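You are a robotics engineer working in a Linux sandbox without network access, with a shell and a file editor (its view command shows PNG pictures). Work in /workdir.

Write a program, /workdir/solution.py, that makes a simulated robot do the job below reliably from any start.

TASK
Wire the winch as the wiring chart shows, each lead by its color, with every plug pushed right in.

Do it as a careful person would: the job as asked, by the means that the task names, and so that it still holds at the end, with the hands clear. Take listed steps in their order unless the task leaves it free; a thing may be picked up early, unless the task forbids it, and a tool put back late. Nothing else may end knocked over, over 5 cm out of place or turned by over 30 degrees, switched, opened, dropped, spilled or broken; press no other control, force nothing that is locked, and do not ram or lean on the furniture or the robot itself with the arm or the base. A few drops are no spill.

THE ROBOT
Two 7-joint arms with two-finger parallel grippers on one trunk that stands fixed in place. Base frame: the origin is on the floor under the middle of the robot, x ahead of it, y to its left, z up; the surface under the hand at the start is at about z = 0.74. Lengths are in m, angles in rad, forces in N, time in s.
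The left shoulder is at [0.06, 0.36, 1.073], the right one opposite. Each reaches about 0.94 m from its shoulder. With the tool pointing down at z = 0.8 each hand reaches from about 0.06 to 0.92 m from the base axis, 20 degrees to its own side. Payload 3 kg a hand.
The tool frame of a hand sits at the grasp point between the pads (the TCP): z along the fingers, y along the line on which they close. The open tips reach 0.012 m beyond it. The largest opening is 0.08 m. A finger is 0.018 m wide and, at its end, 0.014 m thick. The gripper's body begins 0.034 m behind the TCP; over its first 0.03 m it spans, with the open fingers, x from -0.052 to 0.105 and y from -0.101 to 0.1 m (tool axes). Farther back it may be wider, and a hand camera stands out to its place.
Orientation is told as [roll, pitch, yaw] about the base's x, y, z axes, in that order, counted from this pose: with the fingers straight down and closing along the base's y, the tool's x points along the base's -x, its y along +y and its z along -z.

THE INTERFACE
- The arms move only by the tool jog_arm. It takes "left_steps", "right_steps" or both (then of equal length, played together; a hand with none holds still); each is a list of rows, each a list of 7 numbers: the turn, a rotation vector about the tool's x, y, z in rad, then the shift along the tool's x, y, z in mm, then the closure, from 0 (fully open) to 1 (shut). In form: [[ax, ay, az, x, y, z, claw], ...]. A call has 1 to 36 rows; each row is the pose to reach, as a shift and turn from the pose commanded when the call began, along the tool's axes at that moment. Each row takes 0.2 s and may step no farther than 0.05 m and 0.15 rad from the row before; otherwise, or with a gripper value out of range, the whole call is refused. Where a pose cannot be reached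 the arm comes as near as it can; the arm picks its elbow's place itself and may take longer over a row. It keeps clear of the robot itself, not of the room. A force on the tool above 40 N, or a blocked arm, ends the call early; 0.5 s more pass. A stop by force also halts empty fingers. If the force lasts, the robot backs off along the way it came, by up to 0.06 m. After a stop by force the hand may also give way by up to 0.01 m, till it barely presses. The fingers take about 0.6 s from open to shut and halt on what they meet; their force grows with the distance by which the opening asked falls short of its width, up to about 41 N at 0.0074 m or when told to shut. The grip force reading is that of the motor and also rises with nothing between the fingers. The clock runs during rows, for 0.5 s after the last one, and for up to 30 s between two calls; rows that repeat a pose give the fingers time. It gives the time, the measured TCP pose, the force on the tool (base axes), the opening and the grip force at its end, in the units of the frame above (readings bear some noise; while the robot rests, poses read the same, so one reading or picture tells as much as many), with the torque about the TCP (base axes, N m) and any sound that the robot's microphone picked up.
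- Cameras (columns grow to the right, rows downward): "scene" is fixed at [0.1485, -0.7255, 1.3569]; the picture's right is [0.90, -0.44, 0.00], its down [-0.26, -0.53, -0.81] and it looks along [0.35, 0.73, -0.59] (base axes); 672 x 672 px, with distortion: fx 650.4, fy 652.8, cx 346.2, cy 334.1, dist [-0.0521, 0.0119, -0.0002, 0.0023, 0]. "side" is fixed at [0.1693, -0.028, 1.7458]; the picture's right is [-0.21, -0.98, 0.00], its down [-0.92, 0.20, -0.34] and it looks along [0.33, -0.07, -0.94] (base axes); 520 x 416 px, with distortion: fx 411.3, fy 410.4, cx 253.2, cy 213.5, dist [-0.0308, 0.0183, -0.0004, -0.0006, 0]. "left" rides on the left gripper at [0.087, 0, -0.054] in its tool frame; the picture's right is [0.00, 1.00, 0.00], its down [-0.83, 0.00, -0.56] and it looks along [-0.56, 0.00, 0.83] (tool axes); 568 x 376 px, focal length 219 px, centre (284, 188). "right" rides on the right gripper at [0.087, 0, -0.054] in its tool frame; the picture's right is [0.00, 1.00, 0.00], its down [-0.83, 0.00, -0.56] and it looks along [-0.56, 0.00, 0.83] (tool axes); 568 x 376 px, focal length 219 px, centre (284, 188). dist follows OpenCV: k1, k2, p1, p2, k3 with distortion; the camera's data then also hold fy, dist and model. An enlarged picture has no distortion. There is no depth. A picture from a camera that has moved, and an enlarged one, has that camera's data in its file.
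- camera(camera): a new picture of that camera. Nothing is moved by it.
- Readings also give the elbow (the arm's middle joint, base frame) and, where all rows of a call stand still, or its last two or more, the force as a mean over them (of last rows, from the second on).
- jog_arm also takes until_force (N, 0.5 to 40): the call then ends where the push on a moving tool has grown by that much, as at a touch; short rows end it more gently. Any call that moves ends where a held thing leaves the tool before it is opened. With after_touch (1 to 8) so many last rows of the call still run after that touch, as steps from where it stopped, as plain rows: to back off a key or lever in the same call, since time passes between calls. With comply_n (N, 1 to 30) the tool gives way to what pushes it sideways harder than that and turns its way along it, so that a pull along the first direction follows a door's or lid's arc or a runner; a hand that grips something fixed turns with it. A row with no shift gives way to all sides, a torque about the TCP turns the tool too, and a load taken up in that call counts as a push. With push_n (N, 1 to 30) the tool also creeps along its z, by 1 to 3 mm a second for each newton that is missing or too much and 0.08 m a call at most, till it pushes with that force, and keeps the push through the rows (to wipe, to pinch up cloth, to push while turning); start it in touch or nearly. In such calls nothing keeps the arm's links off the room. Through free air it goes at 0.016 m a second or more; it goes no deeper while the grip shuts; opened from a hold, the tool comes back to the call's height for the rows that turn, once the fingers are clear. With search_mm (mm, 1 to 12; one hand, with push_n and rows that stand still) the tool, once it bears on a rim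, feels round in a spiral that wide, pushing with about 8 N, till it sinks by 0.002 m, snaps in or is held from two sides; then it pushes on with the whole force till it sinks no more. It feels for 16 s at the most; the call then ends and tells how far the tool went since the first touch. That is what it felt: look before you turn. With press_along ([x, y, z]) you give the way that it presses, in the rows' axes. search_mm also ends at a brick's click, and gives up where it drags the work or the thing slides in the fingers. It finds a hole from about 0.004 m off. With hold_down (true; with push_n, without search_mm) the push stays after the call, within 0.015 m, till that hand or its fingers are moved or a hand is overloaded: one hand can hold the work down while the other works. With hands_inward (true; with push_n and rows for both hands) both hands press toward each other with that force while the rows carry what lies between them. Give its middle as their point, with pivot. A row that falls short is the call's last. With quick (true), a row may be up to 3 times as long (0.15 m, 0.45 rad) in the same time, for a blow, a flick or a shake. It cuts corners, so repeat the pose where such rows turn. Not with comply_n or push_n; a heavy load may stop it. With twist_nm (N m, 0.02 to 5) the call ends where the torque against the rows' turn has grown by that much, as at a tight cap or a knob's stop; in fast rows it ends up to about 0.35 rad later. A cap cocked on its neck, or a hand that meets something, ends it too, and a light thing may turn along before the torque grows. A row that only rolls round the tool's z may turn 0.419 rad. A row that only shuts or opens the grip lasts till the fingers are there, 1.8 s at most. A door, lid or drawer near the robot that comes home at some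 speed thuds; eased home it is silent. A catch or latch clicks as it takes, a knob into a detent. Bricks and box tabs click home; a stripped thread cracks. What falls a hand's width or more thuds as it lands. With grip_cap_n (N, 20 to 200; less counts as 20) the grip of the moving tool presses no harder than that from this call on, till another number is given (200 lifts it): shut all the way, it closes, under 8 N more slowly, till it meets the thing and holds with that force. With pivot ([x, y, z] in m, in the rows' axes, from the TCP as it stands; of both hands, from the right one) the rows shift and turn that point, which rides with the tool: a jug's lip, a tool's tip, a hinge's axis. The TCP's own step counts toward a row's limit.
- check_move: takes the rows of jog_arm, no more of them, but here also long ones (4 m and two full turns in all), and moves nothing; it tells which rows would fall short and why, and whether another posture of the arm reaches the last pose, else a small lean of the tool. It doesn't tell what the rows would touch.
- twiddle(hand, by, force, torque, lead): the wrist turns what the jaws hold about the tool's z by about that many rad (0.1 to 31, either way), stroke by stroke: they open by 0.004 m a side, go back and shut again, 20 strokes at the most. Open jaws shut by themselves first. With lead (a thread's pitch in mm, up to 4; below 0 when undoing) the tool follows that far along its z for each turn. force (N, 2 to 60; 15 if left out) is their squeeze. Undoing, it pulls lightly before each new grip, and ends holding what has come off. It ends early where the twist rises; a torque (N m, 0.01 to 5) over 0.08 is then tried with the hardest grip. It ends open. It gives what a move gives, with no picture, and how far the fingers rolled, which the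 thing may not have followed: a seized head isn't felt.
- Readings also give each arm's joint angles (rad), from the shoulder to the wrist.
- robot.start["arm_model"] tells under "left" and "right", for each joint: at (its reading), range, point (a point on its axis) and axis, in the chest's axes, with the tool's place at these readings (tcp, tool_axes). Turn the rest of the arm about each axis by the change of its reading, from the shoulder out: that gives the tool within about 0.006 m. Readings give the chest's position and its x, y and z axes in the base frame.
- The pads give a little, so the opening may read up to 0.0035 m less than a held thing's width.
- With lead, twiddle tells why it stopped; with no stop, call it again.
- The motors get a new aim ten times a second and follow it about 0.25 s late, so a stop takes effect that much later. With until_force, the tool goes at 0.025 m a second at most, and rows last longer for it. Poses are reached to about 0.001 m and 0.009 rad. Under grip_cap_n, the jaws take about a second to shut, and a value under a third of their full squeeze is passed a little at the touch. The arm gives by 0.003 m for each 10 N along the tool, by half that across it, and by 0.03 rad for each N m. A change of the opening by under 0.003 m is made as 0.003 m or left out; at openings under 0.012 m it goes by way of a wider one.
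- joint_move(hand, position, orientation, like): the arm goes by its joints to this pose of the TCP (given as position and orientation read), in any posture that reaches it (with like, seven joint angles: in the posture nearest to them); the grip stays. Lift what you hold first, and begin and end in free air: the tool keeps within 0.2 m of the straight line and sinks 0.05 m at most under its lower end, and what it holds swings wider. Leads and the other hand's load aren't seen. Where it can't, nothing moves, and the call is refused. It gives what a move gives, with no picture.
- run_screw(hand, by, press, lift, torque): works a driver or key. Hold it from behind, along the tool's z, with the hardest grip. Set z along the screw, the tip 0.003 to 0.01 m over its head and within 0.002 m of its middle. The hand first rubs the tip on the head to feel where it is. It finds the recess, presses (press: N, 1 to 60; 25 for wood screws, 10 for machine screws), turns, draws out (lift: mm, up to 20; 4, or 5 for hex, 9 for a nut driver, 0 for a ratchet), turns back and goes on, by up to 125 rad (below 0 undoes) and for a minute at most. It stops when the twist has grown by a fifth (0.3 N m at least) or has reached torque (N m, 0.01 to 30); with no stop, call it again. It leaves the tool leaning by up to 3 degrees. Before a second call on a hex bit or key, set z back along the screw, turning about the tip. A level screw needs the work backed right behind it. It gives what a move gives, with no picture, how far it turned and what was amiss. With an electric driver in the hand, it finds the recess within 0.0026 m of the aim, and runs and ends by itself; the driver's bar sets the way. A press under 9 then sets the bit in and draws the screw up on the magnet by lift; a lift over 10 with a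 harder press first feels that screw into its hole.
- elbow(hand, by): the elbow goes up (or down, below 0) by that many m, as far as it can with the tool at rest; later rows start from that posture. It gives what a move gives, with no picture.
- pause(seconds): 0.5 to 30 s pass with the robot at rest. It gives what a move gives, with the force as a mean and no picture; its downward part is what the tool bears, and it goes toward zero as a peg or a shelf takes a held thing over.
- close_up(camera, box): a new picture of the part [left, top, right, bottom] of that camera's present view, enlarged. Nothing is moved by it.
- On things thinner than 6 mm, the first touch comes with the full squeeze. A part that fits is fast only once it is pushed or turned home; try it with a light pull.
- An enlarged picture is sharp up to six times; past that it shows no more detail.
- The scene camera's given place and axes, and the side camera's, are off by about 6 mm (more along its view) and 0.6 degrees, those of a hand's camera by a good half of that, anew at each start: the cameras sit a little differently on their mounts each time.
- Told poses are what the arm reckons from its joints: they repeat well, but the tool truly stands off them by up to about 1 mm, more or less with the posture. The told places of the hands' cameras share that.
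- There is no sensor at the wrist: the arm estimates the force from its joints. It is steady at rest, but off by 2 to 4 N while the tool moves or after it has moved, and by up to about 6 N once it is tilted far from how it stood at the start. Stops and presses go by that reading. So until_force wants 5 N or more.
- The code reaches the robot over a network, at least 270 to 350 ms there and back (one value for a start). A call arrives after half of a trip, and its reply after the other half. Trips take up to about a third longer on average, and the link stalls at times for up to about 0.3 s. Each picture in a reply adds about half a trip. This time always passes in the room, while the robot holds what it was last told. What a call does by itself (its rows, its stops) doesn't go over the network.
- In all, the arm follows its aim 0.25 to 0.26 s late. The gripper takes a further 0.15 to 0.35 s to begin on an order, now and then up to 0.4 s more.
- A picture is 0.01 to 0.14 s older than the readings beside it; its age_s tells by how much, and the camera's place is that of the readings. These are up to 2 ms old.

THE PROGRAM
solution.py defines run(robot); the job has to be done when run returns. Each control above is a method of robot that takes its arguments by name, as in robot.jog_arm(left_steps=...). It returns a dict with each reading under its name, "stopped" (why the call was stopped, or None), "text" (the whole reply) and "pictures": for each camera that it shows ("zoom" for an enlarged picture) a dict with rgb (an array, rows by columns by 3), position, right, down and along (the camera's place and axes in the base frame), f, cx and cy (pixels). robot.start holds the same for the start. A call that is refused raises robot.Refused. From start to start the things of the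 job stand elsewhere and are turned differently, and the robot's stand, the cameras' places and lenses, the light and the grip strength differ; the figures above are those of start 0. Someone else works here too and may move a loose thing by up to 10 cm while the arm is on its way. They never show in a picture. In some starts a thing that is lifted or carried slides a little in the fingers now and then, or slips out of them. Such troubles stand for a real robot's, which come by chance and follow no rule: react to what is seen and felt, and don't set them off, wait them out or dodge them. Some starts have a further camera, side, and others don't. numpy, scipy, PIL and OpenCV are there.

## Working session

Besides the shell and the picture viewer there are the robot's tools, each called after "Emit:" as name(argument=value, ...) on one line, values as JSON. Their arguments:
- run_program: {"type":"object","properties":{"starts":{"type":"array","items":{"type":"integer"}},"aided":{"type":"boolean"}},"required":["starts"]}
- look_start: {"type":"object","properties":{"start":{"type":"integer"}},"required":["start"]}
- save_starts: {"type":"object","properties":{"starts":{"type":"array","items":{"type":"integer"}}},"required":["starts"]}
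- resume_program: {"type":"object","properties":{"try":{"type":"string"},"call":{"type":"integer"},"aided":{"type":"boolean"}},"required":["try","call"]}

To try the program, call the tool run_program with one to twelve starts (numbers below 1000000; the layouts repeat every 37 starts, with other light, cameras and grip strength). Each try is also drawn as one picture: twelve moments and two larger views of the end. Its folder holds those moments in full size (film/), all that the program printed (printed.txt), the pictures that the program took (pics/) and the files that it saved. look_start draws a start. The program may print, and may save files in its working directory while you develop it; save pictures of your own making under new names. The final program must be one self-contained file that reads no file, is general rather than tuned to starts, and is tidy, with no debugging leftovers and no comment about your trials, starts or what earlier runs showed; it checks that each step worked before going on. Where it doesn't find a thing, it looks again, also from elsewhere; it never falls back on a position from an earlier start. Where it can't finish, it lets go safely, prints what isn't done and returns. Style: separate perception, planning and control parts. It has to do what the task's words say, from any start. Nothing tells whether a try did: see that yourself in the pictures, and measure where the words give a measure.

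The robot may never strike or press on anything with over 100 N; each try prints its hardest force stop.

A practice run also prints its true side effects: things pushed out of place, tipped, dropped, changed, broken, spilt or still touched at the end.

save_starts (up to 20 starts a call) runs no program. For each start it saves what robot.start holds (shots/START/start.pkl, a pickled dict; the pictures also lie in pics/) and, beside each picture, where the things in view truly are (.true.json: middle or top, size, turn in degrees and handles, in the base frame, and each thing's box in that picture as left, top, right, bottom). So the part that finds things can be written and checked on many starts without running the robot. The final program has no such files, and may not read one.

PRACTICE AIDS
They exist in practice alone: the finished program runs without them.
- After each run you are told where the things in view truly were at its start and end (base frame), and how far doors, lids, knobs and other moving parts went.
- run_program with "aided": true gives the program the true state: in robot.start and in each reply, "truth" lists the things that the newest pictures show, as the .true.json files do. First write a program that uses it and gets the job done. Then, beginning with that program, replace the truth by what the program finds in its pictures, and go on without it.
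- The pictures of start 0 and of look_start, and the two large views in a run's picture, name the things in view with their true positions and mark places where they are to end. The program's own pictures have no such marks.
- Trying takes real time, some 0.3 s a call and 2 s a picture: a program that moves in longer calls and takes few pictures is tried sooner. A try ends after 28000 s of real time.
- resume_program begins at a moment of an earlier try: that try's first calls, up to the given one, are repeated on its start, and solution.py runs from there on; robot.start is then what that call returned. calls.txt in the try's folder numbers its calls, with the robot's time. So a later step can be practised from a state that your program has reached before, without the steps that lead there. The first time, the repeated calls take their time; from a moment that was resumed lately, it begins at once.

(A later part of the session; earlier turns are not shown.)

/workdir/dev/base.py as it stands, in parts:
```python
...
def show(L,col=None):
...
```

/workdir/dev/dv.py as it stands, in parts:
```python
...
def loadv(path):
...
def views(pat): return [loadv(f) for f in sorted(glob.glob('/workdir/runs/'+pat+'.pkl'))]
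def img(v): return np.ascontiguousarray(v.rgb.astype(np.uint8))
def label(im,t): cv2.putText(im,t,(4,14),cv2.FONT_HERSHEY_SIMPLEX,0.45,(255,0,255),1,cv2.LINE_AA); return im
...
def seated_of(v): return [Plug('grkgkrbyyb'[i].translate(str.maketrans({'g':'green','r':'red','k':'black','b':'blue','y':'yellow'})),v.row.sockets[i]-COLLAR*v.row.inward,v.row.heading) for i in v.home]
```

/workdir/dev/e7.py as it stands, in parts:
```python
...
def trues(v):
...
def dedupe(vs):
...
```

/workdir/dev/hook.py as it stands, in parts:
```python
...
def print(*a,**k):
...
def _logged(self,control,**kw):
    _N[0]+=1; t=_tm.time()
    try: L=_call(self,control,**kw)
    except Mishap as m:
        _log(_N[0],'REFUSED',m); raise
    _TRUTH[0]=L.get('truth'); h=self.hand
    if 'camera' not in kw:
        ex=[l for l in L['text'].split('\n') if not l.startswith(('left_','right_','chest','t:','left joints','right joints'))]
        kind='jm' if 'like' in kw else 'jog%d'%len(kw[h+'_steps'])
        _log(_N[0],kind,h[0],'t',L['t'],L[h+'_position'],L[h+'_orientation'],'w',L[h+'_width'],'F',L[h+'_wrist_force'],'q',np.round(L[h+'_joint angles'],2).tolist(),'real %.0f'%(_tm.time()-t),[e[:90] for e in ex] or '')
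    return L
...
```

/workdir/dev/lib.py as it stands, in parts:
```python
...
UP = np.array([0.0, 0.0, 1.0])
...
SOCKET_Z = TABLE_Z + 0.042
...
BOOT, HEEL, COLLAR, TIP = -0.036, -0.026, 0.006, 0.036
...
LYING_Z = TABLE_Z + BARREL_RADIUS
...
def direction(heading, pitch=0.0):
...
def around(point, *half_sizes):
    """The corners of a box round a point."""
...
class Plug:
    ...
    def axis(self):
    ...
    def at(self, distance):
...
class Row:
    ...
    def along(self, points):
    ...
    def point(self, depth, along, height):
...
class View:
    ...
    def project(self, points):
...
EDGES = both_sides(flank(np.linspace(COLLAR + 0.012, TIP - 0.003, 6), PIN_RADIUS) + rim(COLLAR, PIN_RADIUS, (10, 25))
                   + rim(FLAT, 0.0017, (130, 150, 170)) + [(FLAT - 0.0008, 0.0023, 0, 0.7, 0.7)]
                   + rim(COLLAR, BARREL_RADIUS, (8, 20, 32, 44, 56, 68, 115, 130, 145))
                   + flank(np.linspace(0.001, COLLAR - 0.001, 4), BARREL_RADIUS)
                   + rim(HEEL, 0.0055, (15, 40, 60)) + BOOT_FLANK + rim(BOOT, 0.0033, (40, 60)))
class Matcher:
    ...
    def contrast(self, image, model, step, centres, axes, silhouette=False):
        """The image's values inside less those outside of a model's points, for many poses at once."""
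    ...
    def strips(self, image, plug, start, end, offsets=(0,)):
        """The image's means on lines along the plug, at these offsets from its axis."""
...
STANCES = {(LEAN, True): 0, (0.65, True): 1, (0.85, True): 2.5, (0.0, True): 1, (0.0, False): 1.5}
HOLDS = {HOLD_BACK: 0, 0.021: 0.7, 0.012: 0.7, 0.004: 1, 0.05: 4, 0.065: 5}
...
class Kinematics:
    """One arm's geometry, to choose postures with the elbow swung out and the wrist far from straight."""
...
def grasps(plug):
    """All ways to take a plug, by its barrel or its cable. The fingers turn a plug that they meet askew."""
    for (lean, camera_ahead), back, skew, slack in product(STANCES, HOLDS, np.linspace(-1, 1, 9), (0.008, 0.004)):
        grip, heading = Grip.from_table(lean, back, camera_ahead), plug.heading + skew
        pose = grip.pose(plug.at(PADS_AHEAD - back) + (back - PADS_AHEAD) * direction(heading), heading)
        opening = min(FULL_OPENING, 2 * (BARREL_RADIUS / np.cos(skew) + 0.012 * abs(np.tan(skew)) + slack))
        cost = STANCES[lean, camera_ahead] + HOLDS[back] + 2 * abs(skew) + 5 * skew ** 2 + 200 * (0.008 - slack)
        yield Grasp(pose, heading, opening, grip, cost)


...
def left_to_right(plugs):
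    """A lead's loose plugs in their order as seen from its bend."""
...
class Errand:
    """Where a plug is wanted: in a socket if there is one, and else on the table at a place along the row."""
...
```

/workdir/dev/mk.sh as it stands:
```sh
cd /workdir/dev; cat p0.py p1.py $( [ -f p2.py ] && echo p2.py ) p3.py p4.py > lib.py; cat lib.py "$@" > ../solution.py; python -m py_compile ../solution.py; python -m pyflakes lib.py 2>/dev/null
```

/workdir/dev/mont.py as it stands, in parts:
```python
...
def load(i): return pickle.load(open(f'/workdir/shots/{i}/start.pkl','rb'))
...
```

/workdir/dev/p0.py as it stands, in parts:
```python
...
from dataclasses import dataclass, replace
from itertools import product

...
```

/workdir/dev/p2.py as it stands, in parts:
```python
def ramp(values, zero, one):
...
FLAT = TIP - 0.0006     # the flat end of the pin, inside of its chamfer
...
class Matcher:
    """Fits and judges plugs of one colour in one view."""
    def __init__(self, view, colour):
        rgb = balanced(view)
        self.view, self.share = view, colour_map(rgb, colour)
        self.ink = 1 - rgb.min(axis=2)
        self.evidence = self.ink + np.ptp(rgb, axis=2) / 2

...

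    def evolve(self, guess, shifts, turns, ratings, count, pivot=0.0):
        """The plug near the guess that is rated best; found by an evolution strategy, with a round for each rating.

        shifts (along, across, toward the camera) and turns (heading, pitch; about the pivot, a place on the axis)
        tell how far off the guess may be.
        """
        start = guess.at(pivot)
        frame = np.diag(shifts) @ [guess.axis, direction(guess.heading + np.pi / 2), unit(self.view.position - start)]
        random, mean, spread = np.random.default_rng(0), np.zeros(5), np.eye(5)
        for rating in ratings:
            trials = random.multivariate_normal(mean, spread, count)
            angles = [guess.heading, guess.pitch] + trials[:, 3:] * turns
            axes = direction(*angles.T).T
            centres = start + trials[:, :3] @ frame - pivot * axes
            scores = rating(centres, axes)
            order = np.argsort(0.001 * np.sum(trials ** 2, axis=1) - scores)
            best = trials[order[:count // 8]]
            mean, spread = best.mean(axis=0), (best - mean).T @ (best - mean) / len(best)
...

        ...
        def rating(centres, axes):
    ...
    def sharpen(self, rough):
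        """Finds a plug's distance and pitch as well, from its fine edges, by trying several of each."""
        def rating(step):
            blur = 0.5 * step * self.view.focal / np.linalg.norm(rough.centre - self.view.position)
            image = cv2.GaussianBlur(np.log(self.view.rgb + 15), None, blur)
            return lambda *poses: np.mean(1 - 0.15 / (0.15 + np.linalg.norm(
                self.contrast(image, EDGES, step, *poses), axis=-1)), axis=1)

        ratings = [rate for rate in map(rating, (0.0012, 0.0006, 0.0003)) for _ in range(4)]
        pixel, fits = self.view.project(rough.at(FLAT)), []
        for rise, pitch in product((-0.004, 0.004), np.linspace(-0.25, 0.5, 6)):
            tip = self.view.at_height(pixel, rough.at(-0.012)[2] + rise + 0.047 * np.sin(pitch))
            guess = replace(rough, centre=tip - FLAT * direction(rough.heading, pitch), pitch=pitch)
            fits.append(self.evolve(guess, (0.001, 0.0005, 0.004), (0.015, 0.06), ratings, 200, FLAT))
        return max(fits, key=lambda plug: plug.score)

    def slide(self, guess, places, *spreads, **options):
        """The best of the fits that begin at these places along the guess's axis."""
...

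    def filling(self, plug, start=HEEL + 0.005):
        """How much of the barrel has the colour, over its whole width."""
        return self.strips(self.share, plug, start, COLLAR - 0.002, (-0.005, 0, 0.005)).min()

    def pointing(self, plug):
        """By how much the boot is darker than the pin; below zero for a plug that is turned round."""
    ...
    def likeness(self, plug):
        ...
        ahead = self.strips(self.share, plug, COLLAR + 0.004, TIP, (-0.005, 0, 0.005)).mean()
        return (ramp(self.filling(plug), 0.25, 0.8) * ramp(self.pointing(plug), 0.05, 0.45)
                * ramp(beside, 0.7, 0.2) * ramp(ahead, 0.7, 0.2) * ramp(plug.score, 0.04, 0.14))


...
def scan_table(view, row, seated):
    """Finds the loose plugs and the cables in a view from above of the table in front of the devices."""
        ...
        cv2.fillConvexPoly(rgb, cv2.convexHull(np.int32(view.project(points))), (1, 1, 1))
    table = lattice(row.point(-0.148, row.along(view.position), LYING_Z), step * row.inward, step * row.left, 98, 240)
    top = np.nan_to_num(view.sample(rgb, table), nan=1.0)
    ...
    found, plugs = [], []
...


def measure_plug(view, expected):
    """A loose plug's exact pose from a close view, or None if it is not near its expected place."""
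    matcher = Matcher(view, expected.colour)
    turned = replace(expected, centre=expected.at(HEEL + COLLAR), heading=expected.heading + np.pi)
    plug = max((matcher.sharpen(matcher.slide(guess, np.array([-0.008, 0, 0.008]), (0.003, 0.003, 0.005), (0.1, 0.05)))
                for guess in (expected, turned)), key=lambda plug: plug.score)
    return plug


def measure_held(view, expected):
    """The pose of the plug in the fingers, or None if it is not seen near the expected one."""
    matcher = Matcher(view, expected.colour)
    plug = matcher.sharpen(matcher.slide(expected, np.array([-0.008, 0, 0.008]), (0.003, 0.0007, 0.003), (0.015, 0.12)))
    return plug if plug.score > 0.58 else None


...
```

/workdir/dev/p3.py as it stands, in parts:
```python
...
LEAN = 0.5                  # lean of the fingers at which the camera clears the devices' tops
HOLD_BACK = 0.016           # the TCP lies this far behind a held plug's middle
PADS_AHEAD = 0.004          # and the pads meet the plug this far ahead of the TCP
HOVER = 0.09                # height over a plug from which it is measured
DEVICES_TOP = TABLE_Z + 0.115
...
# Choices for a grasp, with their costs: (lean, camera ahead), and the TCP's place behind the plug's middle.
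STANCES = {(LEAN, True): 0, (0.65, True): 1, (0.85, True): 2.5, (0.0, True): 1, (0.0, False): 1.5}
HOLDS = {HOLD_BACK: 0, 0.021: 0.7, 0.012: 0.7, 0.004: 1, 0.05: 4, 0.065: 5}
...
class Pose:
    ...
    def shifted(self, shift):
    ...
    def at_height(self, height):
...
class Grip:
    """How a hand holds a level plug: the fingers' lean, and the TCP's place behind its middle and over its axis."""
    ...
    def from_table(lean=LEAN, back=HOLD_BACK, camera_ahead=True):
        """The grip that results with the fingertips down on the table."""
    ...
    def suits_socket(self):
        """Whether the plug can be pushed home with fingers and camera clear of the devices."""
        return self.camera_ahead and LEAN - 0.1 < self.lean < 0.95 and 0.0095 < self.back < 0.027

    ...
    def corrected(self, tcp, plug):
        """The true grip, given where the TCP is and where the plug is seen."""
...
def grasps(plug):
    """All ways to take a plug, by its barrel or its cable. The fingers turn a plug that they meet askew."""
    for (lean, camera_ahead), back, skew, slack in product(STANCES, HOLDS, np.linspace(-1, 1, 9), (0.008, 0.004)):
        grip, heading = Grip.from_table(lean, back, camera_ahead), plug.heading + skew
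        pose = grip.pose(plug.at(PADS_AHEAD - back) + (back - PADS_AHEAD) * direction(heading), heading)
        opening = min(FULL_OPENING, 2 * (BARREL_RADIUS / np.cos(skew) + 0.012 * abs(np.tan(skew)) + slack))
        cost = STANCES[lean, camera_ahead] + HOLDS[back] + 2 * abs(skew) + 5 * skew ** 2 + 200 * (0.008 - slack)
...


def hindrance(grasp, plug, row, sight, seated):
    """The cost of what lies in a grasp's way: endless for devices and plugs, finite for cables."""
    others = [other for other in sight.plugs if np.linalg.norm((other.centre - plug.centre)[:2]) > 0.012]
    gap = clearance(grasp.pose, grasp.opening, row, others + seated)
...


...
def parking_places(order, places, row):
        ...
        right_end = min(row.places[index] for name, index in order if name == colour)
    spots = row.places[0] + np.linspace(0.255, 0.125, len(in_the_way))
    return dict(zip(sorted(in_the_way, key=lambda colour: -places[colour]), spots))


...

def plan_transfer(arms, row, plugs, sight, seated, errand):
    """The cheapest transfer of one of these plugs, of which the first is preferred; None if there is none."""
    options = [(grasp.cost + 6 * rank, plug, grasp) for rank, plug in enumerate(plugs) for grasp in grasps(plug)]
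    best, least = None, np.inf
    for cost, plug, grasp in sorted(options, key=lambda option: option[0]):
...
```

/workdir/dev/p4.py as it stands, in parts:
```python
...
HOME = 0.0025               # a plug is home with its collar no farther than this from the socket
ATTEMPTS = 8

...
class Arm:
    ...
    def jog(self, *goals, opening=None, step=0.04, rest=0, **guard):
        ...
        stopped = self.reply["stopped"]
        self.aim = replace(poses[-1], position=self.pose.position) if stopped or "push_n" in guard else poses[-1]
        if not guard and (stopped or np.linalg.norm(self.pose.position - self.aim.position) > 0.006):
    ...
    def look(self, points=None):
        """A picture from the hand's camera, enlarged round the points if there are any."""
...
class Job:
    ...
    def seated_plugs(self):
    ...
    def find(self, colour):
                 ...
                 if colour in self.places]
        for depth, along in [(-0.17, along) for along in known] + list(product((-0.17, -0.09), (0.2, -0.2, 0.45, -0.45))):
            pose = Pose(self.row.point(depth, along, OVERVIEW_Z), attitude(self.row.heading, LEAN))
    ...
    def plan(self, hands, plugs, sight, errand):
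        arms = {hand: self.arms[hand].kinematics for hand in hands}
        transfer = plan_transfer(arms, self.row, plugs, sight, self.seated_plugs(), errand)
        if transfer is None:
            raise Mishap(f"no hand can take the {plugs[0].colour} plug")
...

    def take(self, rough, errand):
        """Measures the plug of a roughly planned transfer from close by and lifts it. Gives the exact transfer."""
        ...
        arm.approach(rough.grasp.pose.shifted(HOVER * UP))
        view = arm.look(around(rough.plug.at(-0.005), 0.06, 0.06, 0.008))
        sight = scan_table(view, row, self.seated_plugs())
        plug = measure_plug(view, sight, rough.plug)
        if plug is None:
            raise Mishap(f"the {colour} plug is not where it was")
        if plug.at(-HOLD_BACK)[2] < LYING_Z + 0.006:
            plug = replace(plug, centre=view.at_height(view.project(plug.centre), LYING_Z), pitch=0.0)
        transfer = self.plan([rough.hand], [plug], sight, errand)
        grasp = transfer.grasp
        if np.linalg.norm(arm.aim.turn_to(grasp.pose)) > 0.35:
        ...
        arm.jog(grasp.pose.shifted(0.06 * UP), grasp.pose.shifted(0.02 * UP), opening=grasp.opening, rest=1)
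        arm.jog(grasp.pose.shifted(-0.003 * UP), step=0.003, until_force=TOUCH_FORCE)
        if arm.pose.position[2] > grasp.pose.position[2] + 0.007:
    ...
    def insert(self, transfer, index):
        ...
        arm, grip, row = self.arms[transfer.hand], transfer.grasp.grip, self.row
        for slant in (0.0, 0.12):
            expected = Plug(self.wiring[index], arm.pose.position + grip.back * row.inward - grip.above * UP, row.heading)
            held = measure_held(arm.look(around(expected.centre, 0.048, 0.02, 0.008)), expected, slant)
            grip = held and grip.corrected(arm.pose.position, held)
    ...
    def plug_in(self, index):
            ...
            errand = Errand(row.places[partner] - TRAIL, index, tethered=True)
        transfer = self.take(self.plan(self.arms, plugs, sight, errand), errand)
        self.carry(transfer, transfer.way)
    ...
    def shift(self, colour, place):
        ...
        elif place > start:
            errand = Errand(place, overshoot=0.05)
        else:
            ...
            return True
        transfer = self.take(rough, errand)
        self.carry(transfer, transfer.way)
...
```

View /workdir/v/s.png

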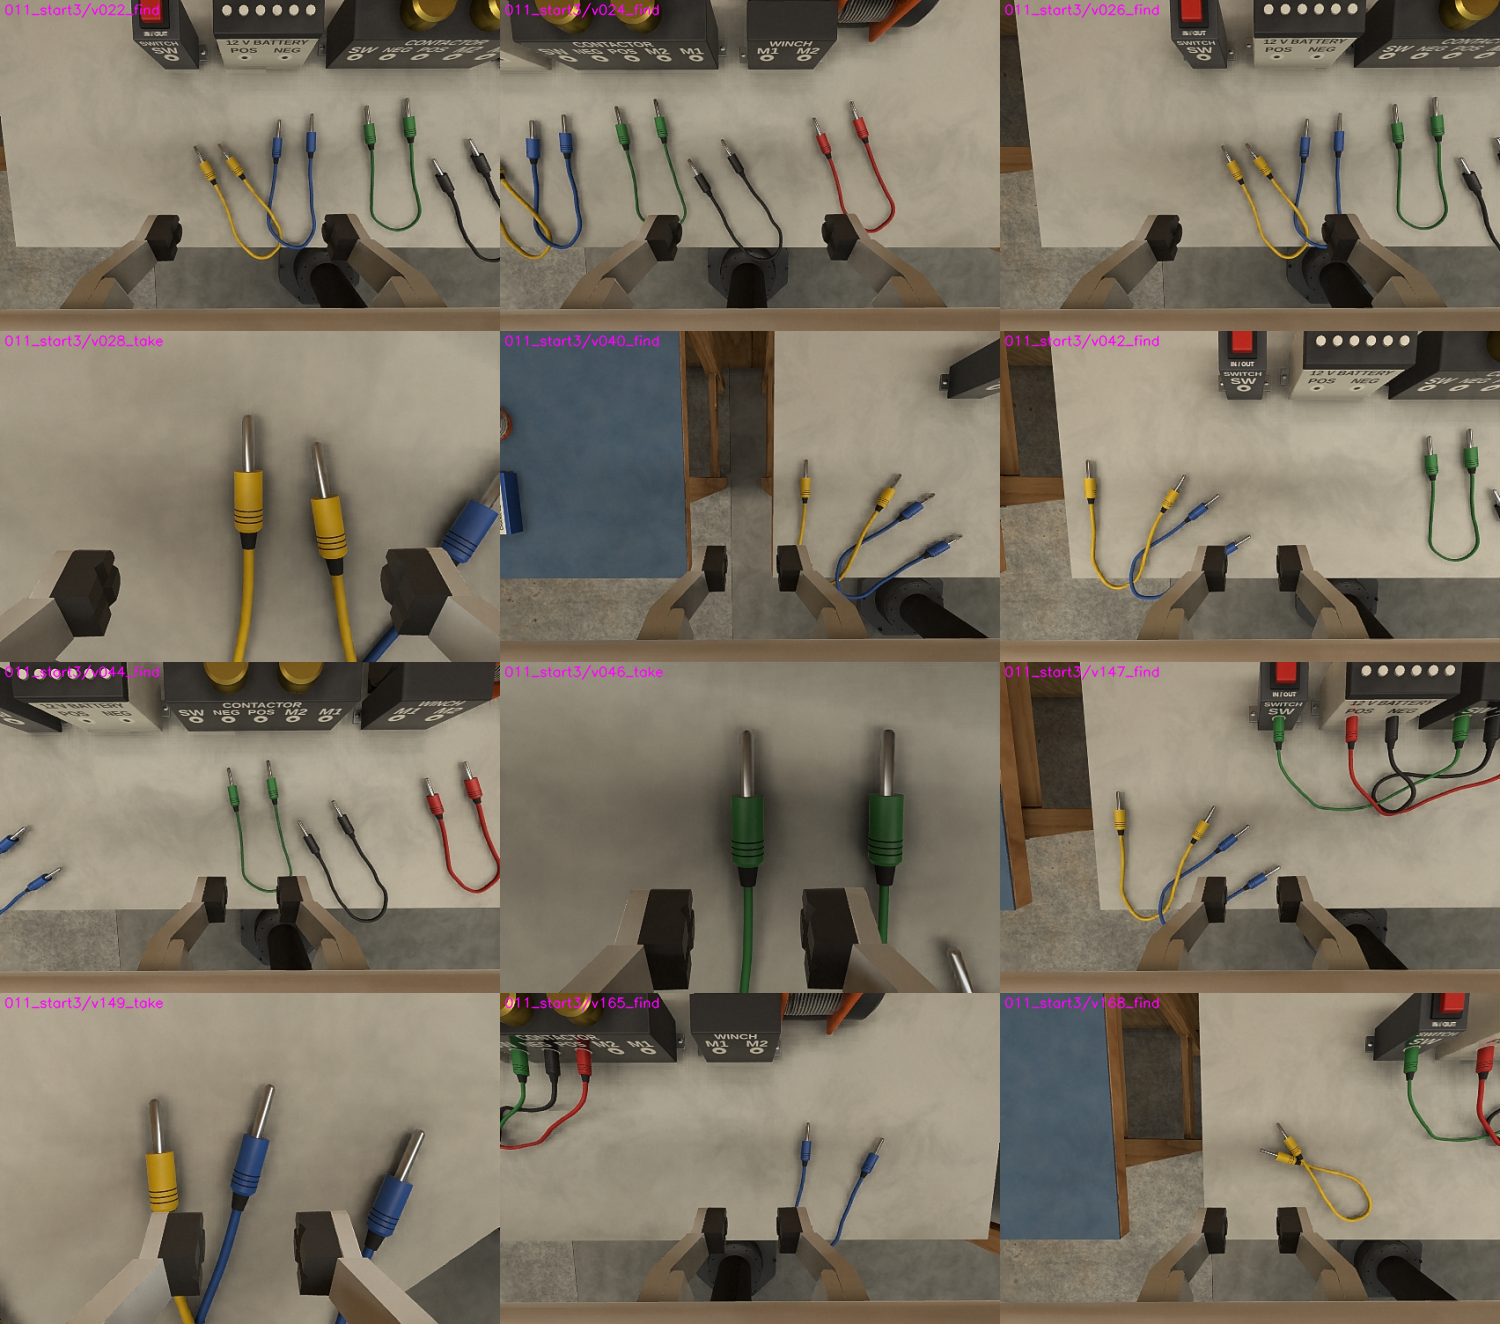

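```bash
cd /workdir/dev; python - <<'E'
def sub(s,a,b):
    assert s.count(a)==1,(s.count(a),a); return s.replace(a,b)
s=open('p2.py').read()
a=s.index('def measure_plug'); b=s.index('def measure_held')
s=s[:a]+'''def measure_plug(view, expected):
    """A loose plug's exact pose from a close view, or None if it is not near its expected place."""
    matcher = Matcher(view, expected.colour)
    turned = replace(expected, centre=expected.at(HEEL + COLLAR), heading=expected.heading + np.pi)
    guesses = [matcher.slide(guess, (-0.008, 0, 0.008), (0.003, 0.003, 0.005), (0.1, 0.05)) for guess in (expected, turned)]
    plug = max(map(matcher.sharpen, [expected] + guesses), key=lambda plug: plug.score)
    if plug.score < 0.53 or matcher.filling(plug) < 0.2:
        return None
    if plug.at(HEEL / 2)[2] < LYING_Z + 0.005 and abs(plug.pitch) < 0.08:
        return replace(plug, centre=view.at_height(view.project(plug.centre), LYING_Z), pitch=0.0)
    return plug


'''+s[b:]
s=sub(s,"np.array([-0.008, 0, 0.008]), (0.003, 0.0007, 0.003)","(-0.008, 0, 0.008), (0.003, 0.0007, 0.003)")
s=sub(s,"(0.001, 0.0005, 0.004), (0.015, 0.06)","(0.0012, 0.0008, 0.004), (0.025, 0.06)")
s=sub(s,"row.point(-0.148, row.along(view.position), LYING_Z), step * row.inward, step * row.left, 98, 240)","row.point(-0.17, row.along(view.position), LYING_Z), step * row.inward, step * row.left, 113, 240)")
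s=sub(s,"    def filling(self, plug, start=HEEL + 0.005):","    def filling(self, plug):")
s=sub(s,"plug, start, COLLAR - 0.002, (-0.005","plug, HEEL + 0.005, COLLAR - 0.002, (-0.005")
open('p2.py','w').write(s)

s=open('p3.py').read()
s=sub(s,"        return self.camera_ahead and LEAN - 0.1 < self.lean < 0.95 and 0.0095 < self.back < 0.027",
"""        camera_z = SOCKET_Z + self.above + 0.077 * np.sin(self.lean) + 0.047 * np.cos(self.lean)
        return self.camera_ahead and camera_z > DEVICES_TOP + 0.004 and self.lean < 0.95 and 0.0095 < self.back < 0.027""")
s=sub(s,"""        grip, heading = Grip.from_table(lean, back, camera_ahead), plug.heading + skew
        pose = grip.pose(plug.at(PADS_AHEAD - back) + (back - PADS_AHEAD) * direction(heading), heading)
""","""        grip, heading, spot = Grip.from_table(lean, back, camera_ahead), plug.heading + skew, plug.at(PADS_AHEAD - back)
        pose = grip.pose(spot + max(0, LYING_Z - spot[2]) * UP + (back - PADS_AHEAD) * direction(heading), heading)
        if plug.pitch:
            grip = grip.corrected(pose.position - 0.003 * UP,
                                  replace(plug, centre=spot + (back - PADS_AHEAD) * direction(heading, plug.pitch), heading=heading))
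""")
s=sub(s,"(0.65, True): 1, (0.85, True): 2.5","(0.65, True): 1, (0.8, True): 2.5")
s=sub(s,"np.linspace(0.255, 0.125, len(in_the_way))","np.linspace(0.24, 0.125, len(in_the_way))")
s=sub(s,'''def plan_transfer(arms, row, plugs, sight, seated, errand):
    """The cheapest transfer of one of these plugs, of which the first is preferred; None if there is none."""
    options = [(grasp.cost + 6 * rank, plug, grasp) for rank, plug in enumerate(plugs) for grasp in grasps(plug)]
''','''def plan_transfer(arms, row, plugs, sight, seated, errand, failures):
    """The cheapest transfer of one of these plugs, of which the first is preferred; None if there is none.

    After failures the costs are shaken up, so that another grasp gets its turn.
    """
    options = [(grasp.cost + 6 * ((rank + failures // 3) % len(plugs)) + 2 * failures * chance, plug, grasp)
               for rank, plug in enumerate(plugs)
               for grasp, chance in zip(grasps(plug), iter(np.random.default_rng(failures).random, None))]
''')
open('p3.py','w').write(s)

s=open('p4.py').read()
s=sub(s,"replace(poses[-1], position=self.pose.position) if stopped","self.pose if stopped")
s=sub(s,"self.seated_plugs(), errand)\n        if transfer is None","self.seated_plugs(), errand, max(0, self.attempt - 1))\n        if transfer is None")
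s=sub(s,'''    def take(self, rough, errand):''','''    def take(self, rough, sight, errand):''')
s=sub(s,'''        view = arm.look(around(rough.plug.at(-0.005), 0.06, 0.06, 0.008))
        sight = scan_table(view, row, self.seated_plugs())
        plug = measure_plug(view, sight, rough.plug)
''','''        plug = measure_plug(arm.look(around(rough.plug.centre, 0.048, 0.048, 0.008)), rough.plug)
''')
s=sub(s,'''        if plug.at(-HOLD_BACK)[2] < LYING_Z + 0.006:
            plug = replace(plug, centre=view.at_height(view.project(plug.centre), LYING_Z), pitch=0.0)
        transfer = self.plan([rough.hand], [plug], sight, errand)
''','''        others = [other for other in sight.plugs if other is not rough.plug]
        transfer = self.plan([rough.hand], [plug], replace(sight, plugs=others), errand)
''')
s=sub(s,"grasp.pose.shifted(-0.003 * UP), step=0.003","grasp.pose.shifted(-0.004 * UP), step=0.003")
s=sub(s,"for slant in (0.0, 0.12):","for _ in range(2):")
s=sub(s,"expected, slant)","expected)")
s=sub(s,"self.take(self.plan(self.arms, plugs, sight, errand), errand)","self.take(self.plan(self.arms, plugs, sight, errand), sight, errand)")
s=sub(s,"self.take(rough, errand)","self.take(rough, sight, errand)")
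s=sub(s,"overshoot=0.05","overshoot=0.04")
s=sub(s,"ATTEMPTS = 8","ATTEMPTS = 7")
s=sub(s,"list(product((-0.17, -0.09), (0.2, -0.2, 0.45, -0.45)))","list(product((-0.17, -0.25), (0.2, -0.2, 0.45, -0.45)))")
open('p4.py','w').write(s)
s=open('p3.py').read()
s=sub(s,"others = [other for other in sight.plugs if np.linalg.norm((other.centre - plug.centre)[:2]) > 0.012]","others = [other for other in sight.plugs if other is not plug]")
open('p3.py','w').write(s)
s=open('hook.py').read()
s=sub(s,"    _N[0]+=1; t=_tm.time()\n","    _N[0]+=1; t=_tm.time()\n    if _N[0]>560: raise SystemError('development limit of calls')\n")
open('hook.py','w').write(s)
E
sh mk.sh hook.py; python e10.py '011_start[17]/v*_take' > o1.txt & python e10.py '011_start34/v*_take' > o2.txt; wait; cat o1.txt o2.txt | cut -c1-200; python e6.py | head -12
```

```text
011_start1/v112_take black 0.748 -5 [ 0.   -0.71 -0.5   5.    0.65  0.66  1.  ]
30 1.3995526393254598 [ 0.31 -0.31  0.5   0.   -0.24  0.65  1.  ] [[-0.48 -1.    0.5   0.   -2.78  0.62  0.96]
 [ 1.66  0.77  0.5   0.    0.85  0.73  1.  ]]
011_start34/v426_take black 0.747 0 [-0.51  0.28 -4.07 -5.83  1.08  0.68  1.  ]
011_start34/v488_take black 0.747 0 [-0.85 -0.34 -7.45 -9.53  0.07  0.65  1.  ]
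011_start34/v498_take black 0.747 0 [-1.55 -0.27 -7.19 -8.66  0.49  0.67  0.99]
011_start34/v566_take black 0.777 10 [ -1.5   -1.07  -7.9  -10.29  -5.88   0.7    0.97]
011_start34/v588_take black 0.763 22 [-1.44  0.48 -5.61 -1.44  3.25  0.68  0.97]
011_start34/v594_take black 0.763 22 [-1.61  0.74 -7.1  -4.44 12.79  0.7   0.99]
011_start34/v624_take black 0.763 22 [-1.71  0.7  -7.4  -2.3  11.84  0.66  0.98]
011_start34/v716_take black None
34 1.4267834354849422 [-0.59 -0.02  0.5   0.    0.4   0.68  1.  ] [[-1.57 -0.62 -7.41 -8.96 -2.24  0.64  0.96]
 [ 0.57  0.76  0.5   0.47  6.25  0.73  1.  ]]
    011_start3/v384_insert yellow 38.0 [-0.18 -2.82 -1.3  -3.02  0.69]
011_start3/v723_insert None 40.0
011_start3/v782_insert None 81.0
    011_start34/v573_insert black -27.0 [ 0.99  2.27 -0.01  4.01  0.67]
011_start34/v577_insert None -31.0
011_start34/v704_insert None 82.0
time 0.5349347877502442
010_start0l 3 [ 1.56  1.09  1.07 -0.05  0.71] [0.24 0.44 0.43 0.06 0.03]
010_start0r 7 [ 0.86  0.26  0.6  -0.44  0.73] [0.32 0.39 0.41 0.12 0.03]
010_start1l 5 [ 0.41  0.05  0.27 -0.24  0.74] [0.25 0.26 0.16 0.31 0.04]
010_start1r 3 [ 0.68  0.17  0.51 -0.51  0.74] [0.25 0.06 0.14 0.14 0.02]
011_start1l 7 [ 0.8   0.01  0.26 -0.42  0.74] [0.17 0.54 0.38 0.28 0.03]
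```

```bash
cd /workdir/dev; cat > ed.py <<'E'
def edit(f,*pairs):
    s=open('/workdir/dev/'+f).read()
    for a,b in zip(pairs[::2],pairs[1::2]):
        assert s.count(a)==1,(s.count(a),a); s=s.replace(a,b)
    open('/workdir/dev/'+f,'w').write(s)
E
python - <<'E'
from ed import edit
edit('p3.py',"""        pose = grip.pose(spot + max(0, LYING_Z - spot[2]) * UP + (back - PADS_AHEAD) * direction(heading), heading)
        if plug.pitch:
            grip = grip.corrected(pose.position - 0.003 * UP,
                                  replace(plug, centre=spot + (back - PADS_AHEAD) * direction(heading, plug.pitch), heading=heading))
""","""        rise = spot[2] - LYING_Z
        pose = grip.pose(spot - min(0, rise) * UP + (back - PADS_AHEAD) * direction(heading), heading)
        grip = replace(grip, lean=lean - plug.pitch, above=grip.above - np.clip(rise, 0, FEEL))
""","HOVER = 0.09 ","FEEL = 0.004                # the fingers feel for the table this far under a grasp's height\nHOVER = 0.09 ")
edit('p4.py',"shifted(-0.004 * UP), step=0.003","shifted(-FEEL * UP), step=0.003")
edit('p2.py',"""            scores = rating(centres, axes)
""","""            sunk = LYING_Z - 0.002 - centres[:, 2] - np.minimum(HEEL * axes[:, 2], COLLAR * axes[:, 2])
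            scores = rating(centres, axes) - 20 * np.maximum(0, sunk)
""")
E
sh mk.sh hook.py; python e10.py '011_start34/v*_take' > o2.txt &  python e7.py '01*/v*_find' q; wait; cat o2.txt | cut -c1-200
```

```text
200 622 Counter({'MISS': 24, 'low': 13, 'FALSE': 7})
011_start34/v426_take black 0.747 0 [-0.54  0.3  -0.69 -8.4   1.06  0.65  1.  ]
011_start34/v566_take black 0.777 10 [-1.52 -1.1  -9.29 -8.48 -5.36  0.72  0.94]
011_start34/v588_take black 0.763 22 [-1.57  0.49 -6.44 -1.85  3.2   0.68  0.97]
011_start34/v594_take black 0.763 22 [-1.07  0.53 -5.66 -1.58 12.73  0.7   0.99]
011_start34/v624_take black 0.763 22 [-2.08  0.78 -7.7  -4.6  12.74  0.66  0.99]
011_start34/v716_take black None
34 1.3980180375716265 [-0.55 -0.01  0.5   0.    0.36  0.68  1.  ] [[-1.53 -0.64 -6.88 -5.93 -2.24  0.64  0.95]
 [ 0.56  0.74  0.5   0.55  6.54  0.73  1.  ]]
```

```bash
cd /workdir/dev; python e7.py '01*/v*_find' | grep -E "FALSE|MISS" | cut -c1-160
```

```text
010_start0/v021_find ['MISS black [537. 187.] z=0.747 d=-0.10', 'FALSE black 0.27 [314. 322.]']
010_start0/v023_find ['MISS green [550. 198.] z=0.747 d=-0.12']
010_start0/v037_find ['FALSE black 0.39 [413. 322.]']
010_start1/v039_find ['FALSE black 0.42 [488. 324.]']
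010_start1/v042_find ['MISS yellow [ 30. 228.] z=0.747 d=-0.16']
010_start1/v059_find ['MISS blue [ 22. 246.] z=0.747 d=-0.18']
010_start1/v076_find ['low green 0.43 [303. 247.]', 'MISS black [539. 182.] z=0.747 d=-0.09', 'FALSE black 0.31 [537. 176.]']
010_start1/v139_find ['MISS green [ 54. 247.] z=0.747 d=-0.19']
010_start1/v276_find ['MISS red [ 32. 133.] z=0.747 d=-0.02']
010_start1/v293_find ['MISS red [ 30. 133.] z=0.747 d=-0.02']
011_start1/v027_find ['MISS green [545. 165.] z=0.747 d=-0.11']
011_start1/v078_find ['FALSE black 0.24 [392. 295.]']
011_start3/v022_find ['MISS black [543. 180.] z=0.747 d=-0.14']
011_start3/v026_find ['MISS black [533. 201.] z=0.747 d=-0.17']
011_start3/v040_find ['low yellow 0.32 [441. 184.]', 'MISS blue [472. 200.] z=0.747 d=-0.17', 'low blue 0.28 [502. 245.]']
011_start34/v065_find ['MISS yellow [343. 192.] z=0.747 d=-0.15']
011_start34/v140_find ['MISS yellow [ 52. 191.] z=0.747 d=-0.16', 'FALSE yellow 0.33 [ 49. 196.]']
011_start34/v152_find ['MISS blue [ 39. 216.] z=0.747 d=-0.19']
011_start34/v234_find ['MISS black [ 44. 170.] z=0.747 d=-0.13']
011_start34/v251_find ['MISS black [145. 171.] z=0.747 d=-0.13']
011_start34/v758_find ['MISS black [128. 140.] z=0.747 d=-0.08']
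011_start34/v787_find ['FALSE black 0.25 [375. 281.]']
011_start7/v021_find ['low black 0.24 [505. 179.]', 'MISS black [540. 166.] z=0.748 d=-0.12']
011_start7/v026_find ['MISS black [550. 179.] z=0.747 d=-0.14']
011_start7/v060_find ['MISS blue [ 21. 183.] z=0.747 d=-0.14']
011_start7/v079_find ['low black 0.29 [505. 165.]', 'MISS blue [139. 183.] z=0.747 d=-0.14']
011_start7/v091_find ['low black 0.26 [532. 180.]', 'MISS blue [204. 184.] z=0.747 d=-0.14']
011_start7/v116_find ['MISS blue [ 23. 184.] z=0.747 d=-0.14']
200 622 Counter({'MISS': 24, 'low': 13, 'FALSE': 7})
```

```bash
cd /workdir/dev; cat > e11.py <<'E'
from e7 import *
vs=dedupe(views('01*/v*_find')); R=[];ims=[]
for v in vs:
    S=scan_table(v,v.row,seated_of(v)); T=trues(v)
    for p in S.plugs:
        M=Matcher(v,p.colour); m=0.04*v.focal/np.linalg.norm(p.centre-v.position)
        ok=any(t.colour==p.colour and np.linalg.norm(v.project(p.centre)-v.project(t.centre))<m/3 for t in T)
        im=np.log(v.rgb+15)
        d=np.linalg.norm(M.contrast(im,EDGES,0.0012,p.centre[None],p.axis[None]),axis=-1)[0]
        e=np.mean(d/(d+0.15))
        table=np.nan_to_num(M.strips(M.ink,p,BOOT,TIP,(-0.016,0.016)))
        R.append((ok,p.colour=='black',p.score,e,table.max(),table.min()))
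        if not ok or (p.score<0.5):
            x,y=v.project(p.centre); c=cv2.resize(cv2.getRectSubPix(img(v),(80,80),(float(x),float(y))),(160,160),interpolation=cv2.INTER_CUBIC)
            ims.append(label(c,f'{"T" if ok else "F"} {p.colour[:3]} {p.score:.2f} {e:.2f}'))
R=np.array(R)
print(R[R[:,0]==0].round(2))
for k in(0,1): print(np.percentile(R[(R[:,0]==1)&(R[:,1]==k)][:,2:],[0,2,10,50,90,98],axis=0).round(2))
while len(ims)%10: ims.append(ims[0]*0)
cv2.imwrite('/workdir/v/s.png',np.vstack([np.hstack(ims[i:i+10]) for i in range(0,len(ims),10)])[...,::-1])
E
python e11.py
```

```text
[[ 0.    1.    0.27  0.58  0.64 -0.04]
 [ 0.    1.    0.39  0.38  0.59 -0.04]
 [ 0.    1.    0.42  0.39  0.68 -0.03]
 [ 0.    1.    0.24  0.41  0.5  -0.  ]
 [ 0.    1.    0.25  0.52  0.32  0.14]]
[[ 0.24  0.55 -0.02 -0.11]
 [ 0.48  0.61  0.05 -0.06]
 [ 0.74  0.68  0.07 -0.02]
 [ 1.    0.75  0.17  0.08]
 [ 1.    0.81  0.32  0.19]
 [ 1.    0.84  0.43  0.24]]
[[ 0.24  0.39 -0.02 -0.05]
 [ 0.29  0.61  0.02 -0.05]
 [ 0.56  0.67  0.06 -0.01]
 [ 1.    0.78  0.17  0.1 ]
 [ 1.    0.81  0.32  0.22]
 [ 1.    0.83  0.43  0.35]]
```

View /workdir/v/s.png

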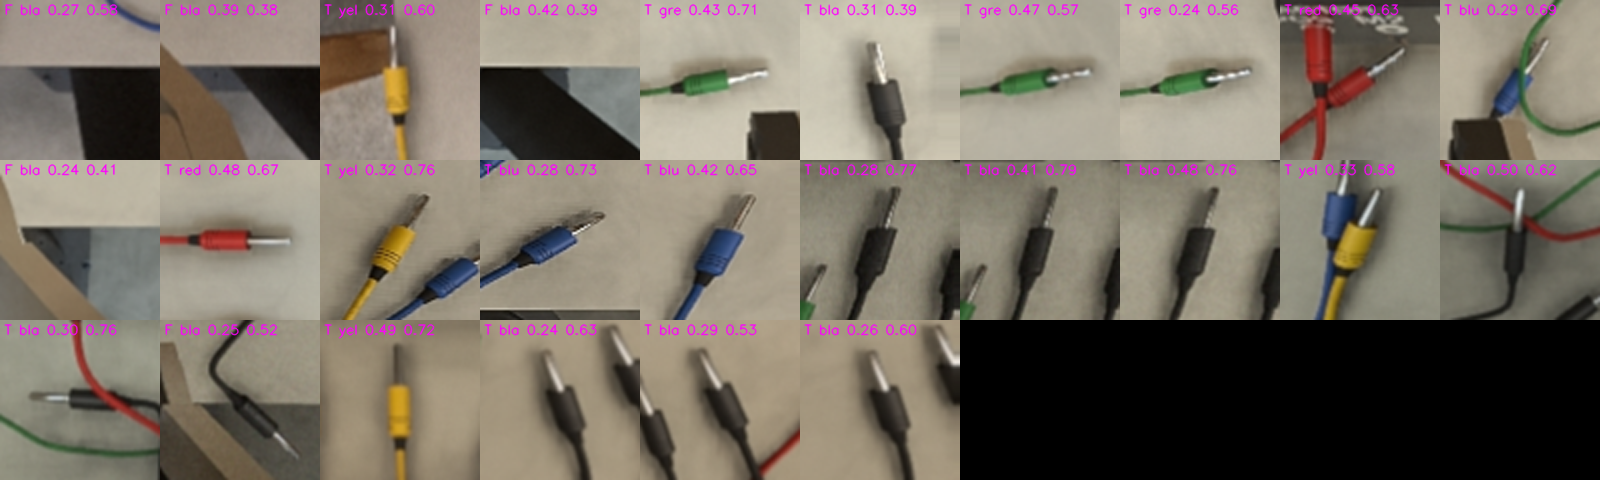

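```bash
cd /workdir/dev; python - <<'E'
from ed import edit
edit('p2.py',"""        self.ink = 1 - rgb.min(axis=2)
""","""        self.ink, self.shades = 1 - rgb.min(axis=2), np.log(view.rgb + 15)
""","""    def evolve(self""",'''    def crispness(self, image, step, centres, axes):
        """From 0 to 1, how clearly the edges of plugs in these poses show."""
        contrast = np.linalg.norm(self.contrast(image, EDGES, step, centres, axes), axis=-1)
        return np.mean(contrast / (contrast + 0.15), axis=1)

    def evolve(self''',"""        def rating(step):
            blur = 0.5 * step * self.view.focal / np.linalg.norm(rough.centre - self.view.position)
            image = cv2.GaussianBlur(np.log(self.view.rgb + 15), None, blur)
            return lambda *poses: np.mean(1 - 0.15 / (0.15 + np.linalg.norm(
                self.contrast(image, EDGES, step, *poses), axis=-1)), axis=1)

        ratings = [rate for rate in map(rating, (0.0012, 0.0006, 0.0003)) for _ in range(4)]
        pixel, fits = self.view.project(rough.at(FLAT)), []
""","""        scale, ratings = self.view.focal / np.linalg.norm(rough.centre - self.view.position), []
        for step in (0.0012, 0.0006, 0.0003):
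            ratings += 4 * [partial(self.crispness, cv2.GaussianBlur(self.shades, None, scale * step / 2), step)]
        pixel, fits = self.view.project(rough.at(FLAT)), []
""","""        return (ramp(self.filling(plug), 0.25, 0.8) * ramp(self.pointing(plug), 0.05, 0.45)
""","""        crispness = self.crispness(self.shades, 0.0012, plug.centre[None], plug.axis[None])[0]
        return (ramp(self.filling(plug), 0.25, 0.8) * ramp(self.pointing(plug), 0.05, 0.45) * ramp(crispness, 0.4, 0.65)
""")
edit('p0.py',"from itertools","from functools import partial\nfrom itertools")
E
sh mk.sh hook.py; python e7.py '01*/v*_find' q &  python e6.py | head -8; wait; python - <<'E'
from dv import *
st=pickle.load(open('/workdir/shots/3/start.pkl','rb'))
v=loadv('/workdir/runs/011_start3/v197_find.pkl'); S=scan_table(v,v.row,seated_of(v)); arms={h:Kinematics(st,h) for h in('left','right')}
ps=left_to_right([p for p in S.plugs if p.colour=='yellow'])
for pitch in (0,0.12,0.26,0.35,-0.15):
  for f in (0,1,2,3):
    p=replace(ps[0],pitch=pitch,centre=ps[0].centre+max(0,0.024*np.sin(pitch))*UP); t=time.time()
    T=plan_transfer(arms,v.row,[p,ps[1]],replace(S,plugs=[q for q in S.plugs if q is not ps[0]]+[p]),seated_of(v),Errand(v.row.places[7],7),f)
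    print(pitch,f,T.hand,T.to_socket,T.plug is p,T.grasp.grip,round(T.grasp.heading-T.plug.heading,2),'%.1f'%(time.time()-t))
E
```

```text
    011_start3/v384_insert yellow 38.0 [-0.18 -2.82 -1.3  -3.02  0.69]
011_start3/v723_insert None 40.0
011_start3/v782_insert None 81.0
    011_start34/v573_insert black -27.0 [ 0.99  2.27 -0.01  4.01  0.67]
011_start34/v577_insert None -31.0
011_start34/v704_insert None 82.0
time 0.3412369990348816
010_start0l 3 [ 1.56  1.09  1.07 -0.05  0.71] [0.24 0.44 0.43 0.06 0.03]
200 622 Counter({'MISS': 27, 'low': 13, 'FALSE': 1})
0 0 left True True Grip(lean=0.5, back=0.016, above=np.float64(0.007345820590122301), camera_ahead=True) 0.0 0.1
0 1 left True True Grip(lean=0.5, back=0.016, above=np.float64(0.007345820590122301), camera_ahead=True) 0.0 0.0
0 2 left True True Grip(lean=0.5, back=0.016, above=np.float64(0.007345820590122301), camera_ahead=True) 0.0 0.0
0 3 right True False Grip(lean=np.float64(0.5), back=0.016, above=np.float64(0.007345820590122301), camera_ahead=True) 0.0 0.1
0.12 0 left True True Grip(lean=0.38, back=0.016, above=np.float64(0.0059092741026552514), camera_ahead=True) 0.0 0.1
0.12 1 left True True Grip(lean=0.38, back=0.016, above=np.float64(0.0059092741026552514), camera_ahead=True) 0.0 0.0
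0.12 2 left True True Grip(lean=0.38, back=0.016, above=np.float64(0.0059092741026552514), camera_ahead=True) 0.0 0.0
0.12 3 right True False Grip(lean=np.float64(0.5), back=0.016, above=np.float64(0.007345820590122301), camera_ahead=True) 0.0 0.0
0.26 0 left True True Grip(lean=0.39, back=0.016, above=np.float64(0.004414716611507172), camera_ahead=True) 0.0 0.1
0.26 1 left True True Grip(lean=0.39, back=0.016, above=np.float64(0.004414716611507172), camera_ahead=True) 0.0 0.0
0.26 2 left True True Grip(lean=0.39, back=0.016, above=np.float64(0.004414716611507172), camera_ahead=True) 0.0 0.1
0.26 3 right True False Grip(lean=np.float64(0.5), back=0.016, above=np.float64(0.007345820590122301), camera_ahead=True) 0.0 0.0
0.35 0 left True True Grip(lean=0.45000000000000007, back=0.016, above=np.float64(0.0033166853302616893), camera_ahead=True) 0.0 0.3
0.35 1 left True True Grip(lean=0.45000000000000007, back=0.016, above=np.float64(0.0033166853302616893), camera_ahead=True) 0.0 0.1
0.35 2 left True True Grip(lean=0.45000000000000007, back=0.012, above=np.float64(0.0033166853302616893), camera_ahead=True) -0.25 0.2
0.35 3 right True False Grip(lean=np.float64(0.5), back=0.016, above=np.float64(0.007345820590122301), camera_ahead=True) 0.0 0.0
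-0.15 0 left True True Grip(lean=0.65, back=0.016, above=np.float64(0.0055525630004391174), camera_ahead=True) 0.0 0.1
-0.15 1 left True True Grip(lean=0.65, back=0.016, above=np.float64(0.0055525630004391174), camera_ahead=True) 0.0 0.0
-0.15 2 left True True Grip(lean=0.65, back=0.016, above=np.float64(0.0055525630004391174), camera_ahead=True) 0.0 0.0
-0.15 3 right True False Grip(lean=np.float64(0.5), back=0.016, above=np.float64(0.007345820590122301), camera_ahead=True) 0.0 0.0
```

```bash
cd /workdir/dev; python - <<'E'
from ed import edit
edit('p3.py',"""        cost = STANCES[lean, camera_ahead] + HOLDS[back] + 2 * abs(skew) + 5 * skew ** 2 + 200 * (0.008 - slack)
""","""        cost = (STANCES[lean, camera_ahead] + HOLDS[back] + 2 * abs(skew) + 5 * skew ** 2 + 200 * (0.008 - slack)
                + 18 * max(0, min(plug.pitch, LEAN - grip.lean)))
""")
E
sh mk.sh hook.py; python -m pyflakes lib.py 2>/dev/null
```

```text
(no output)
```

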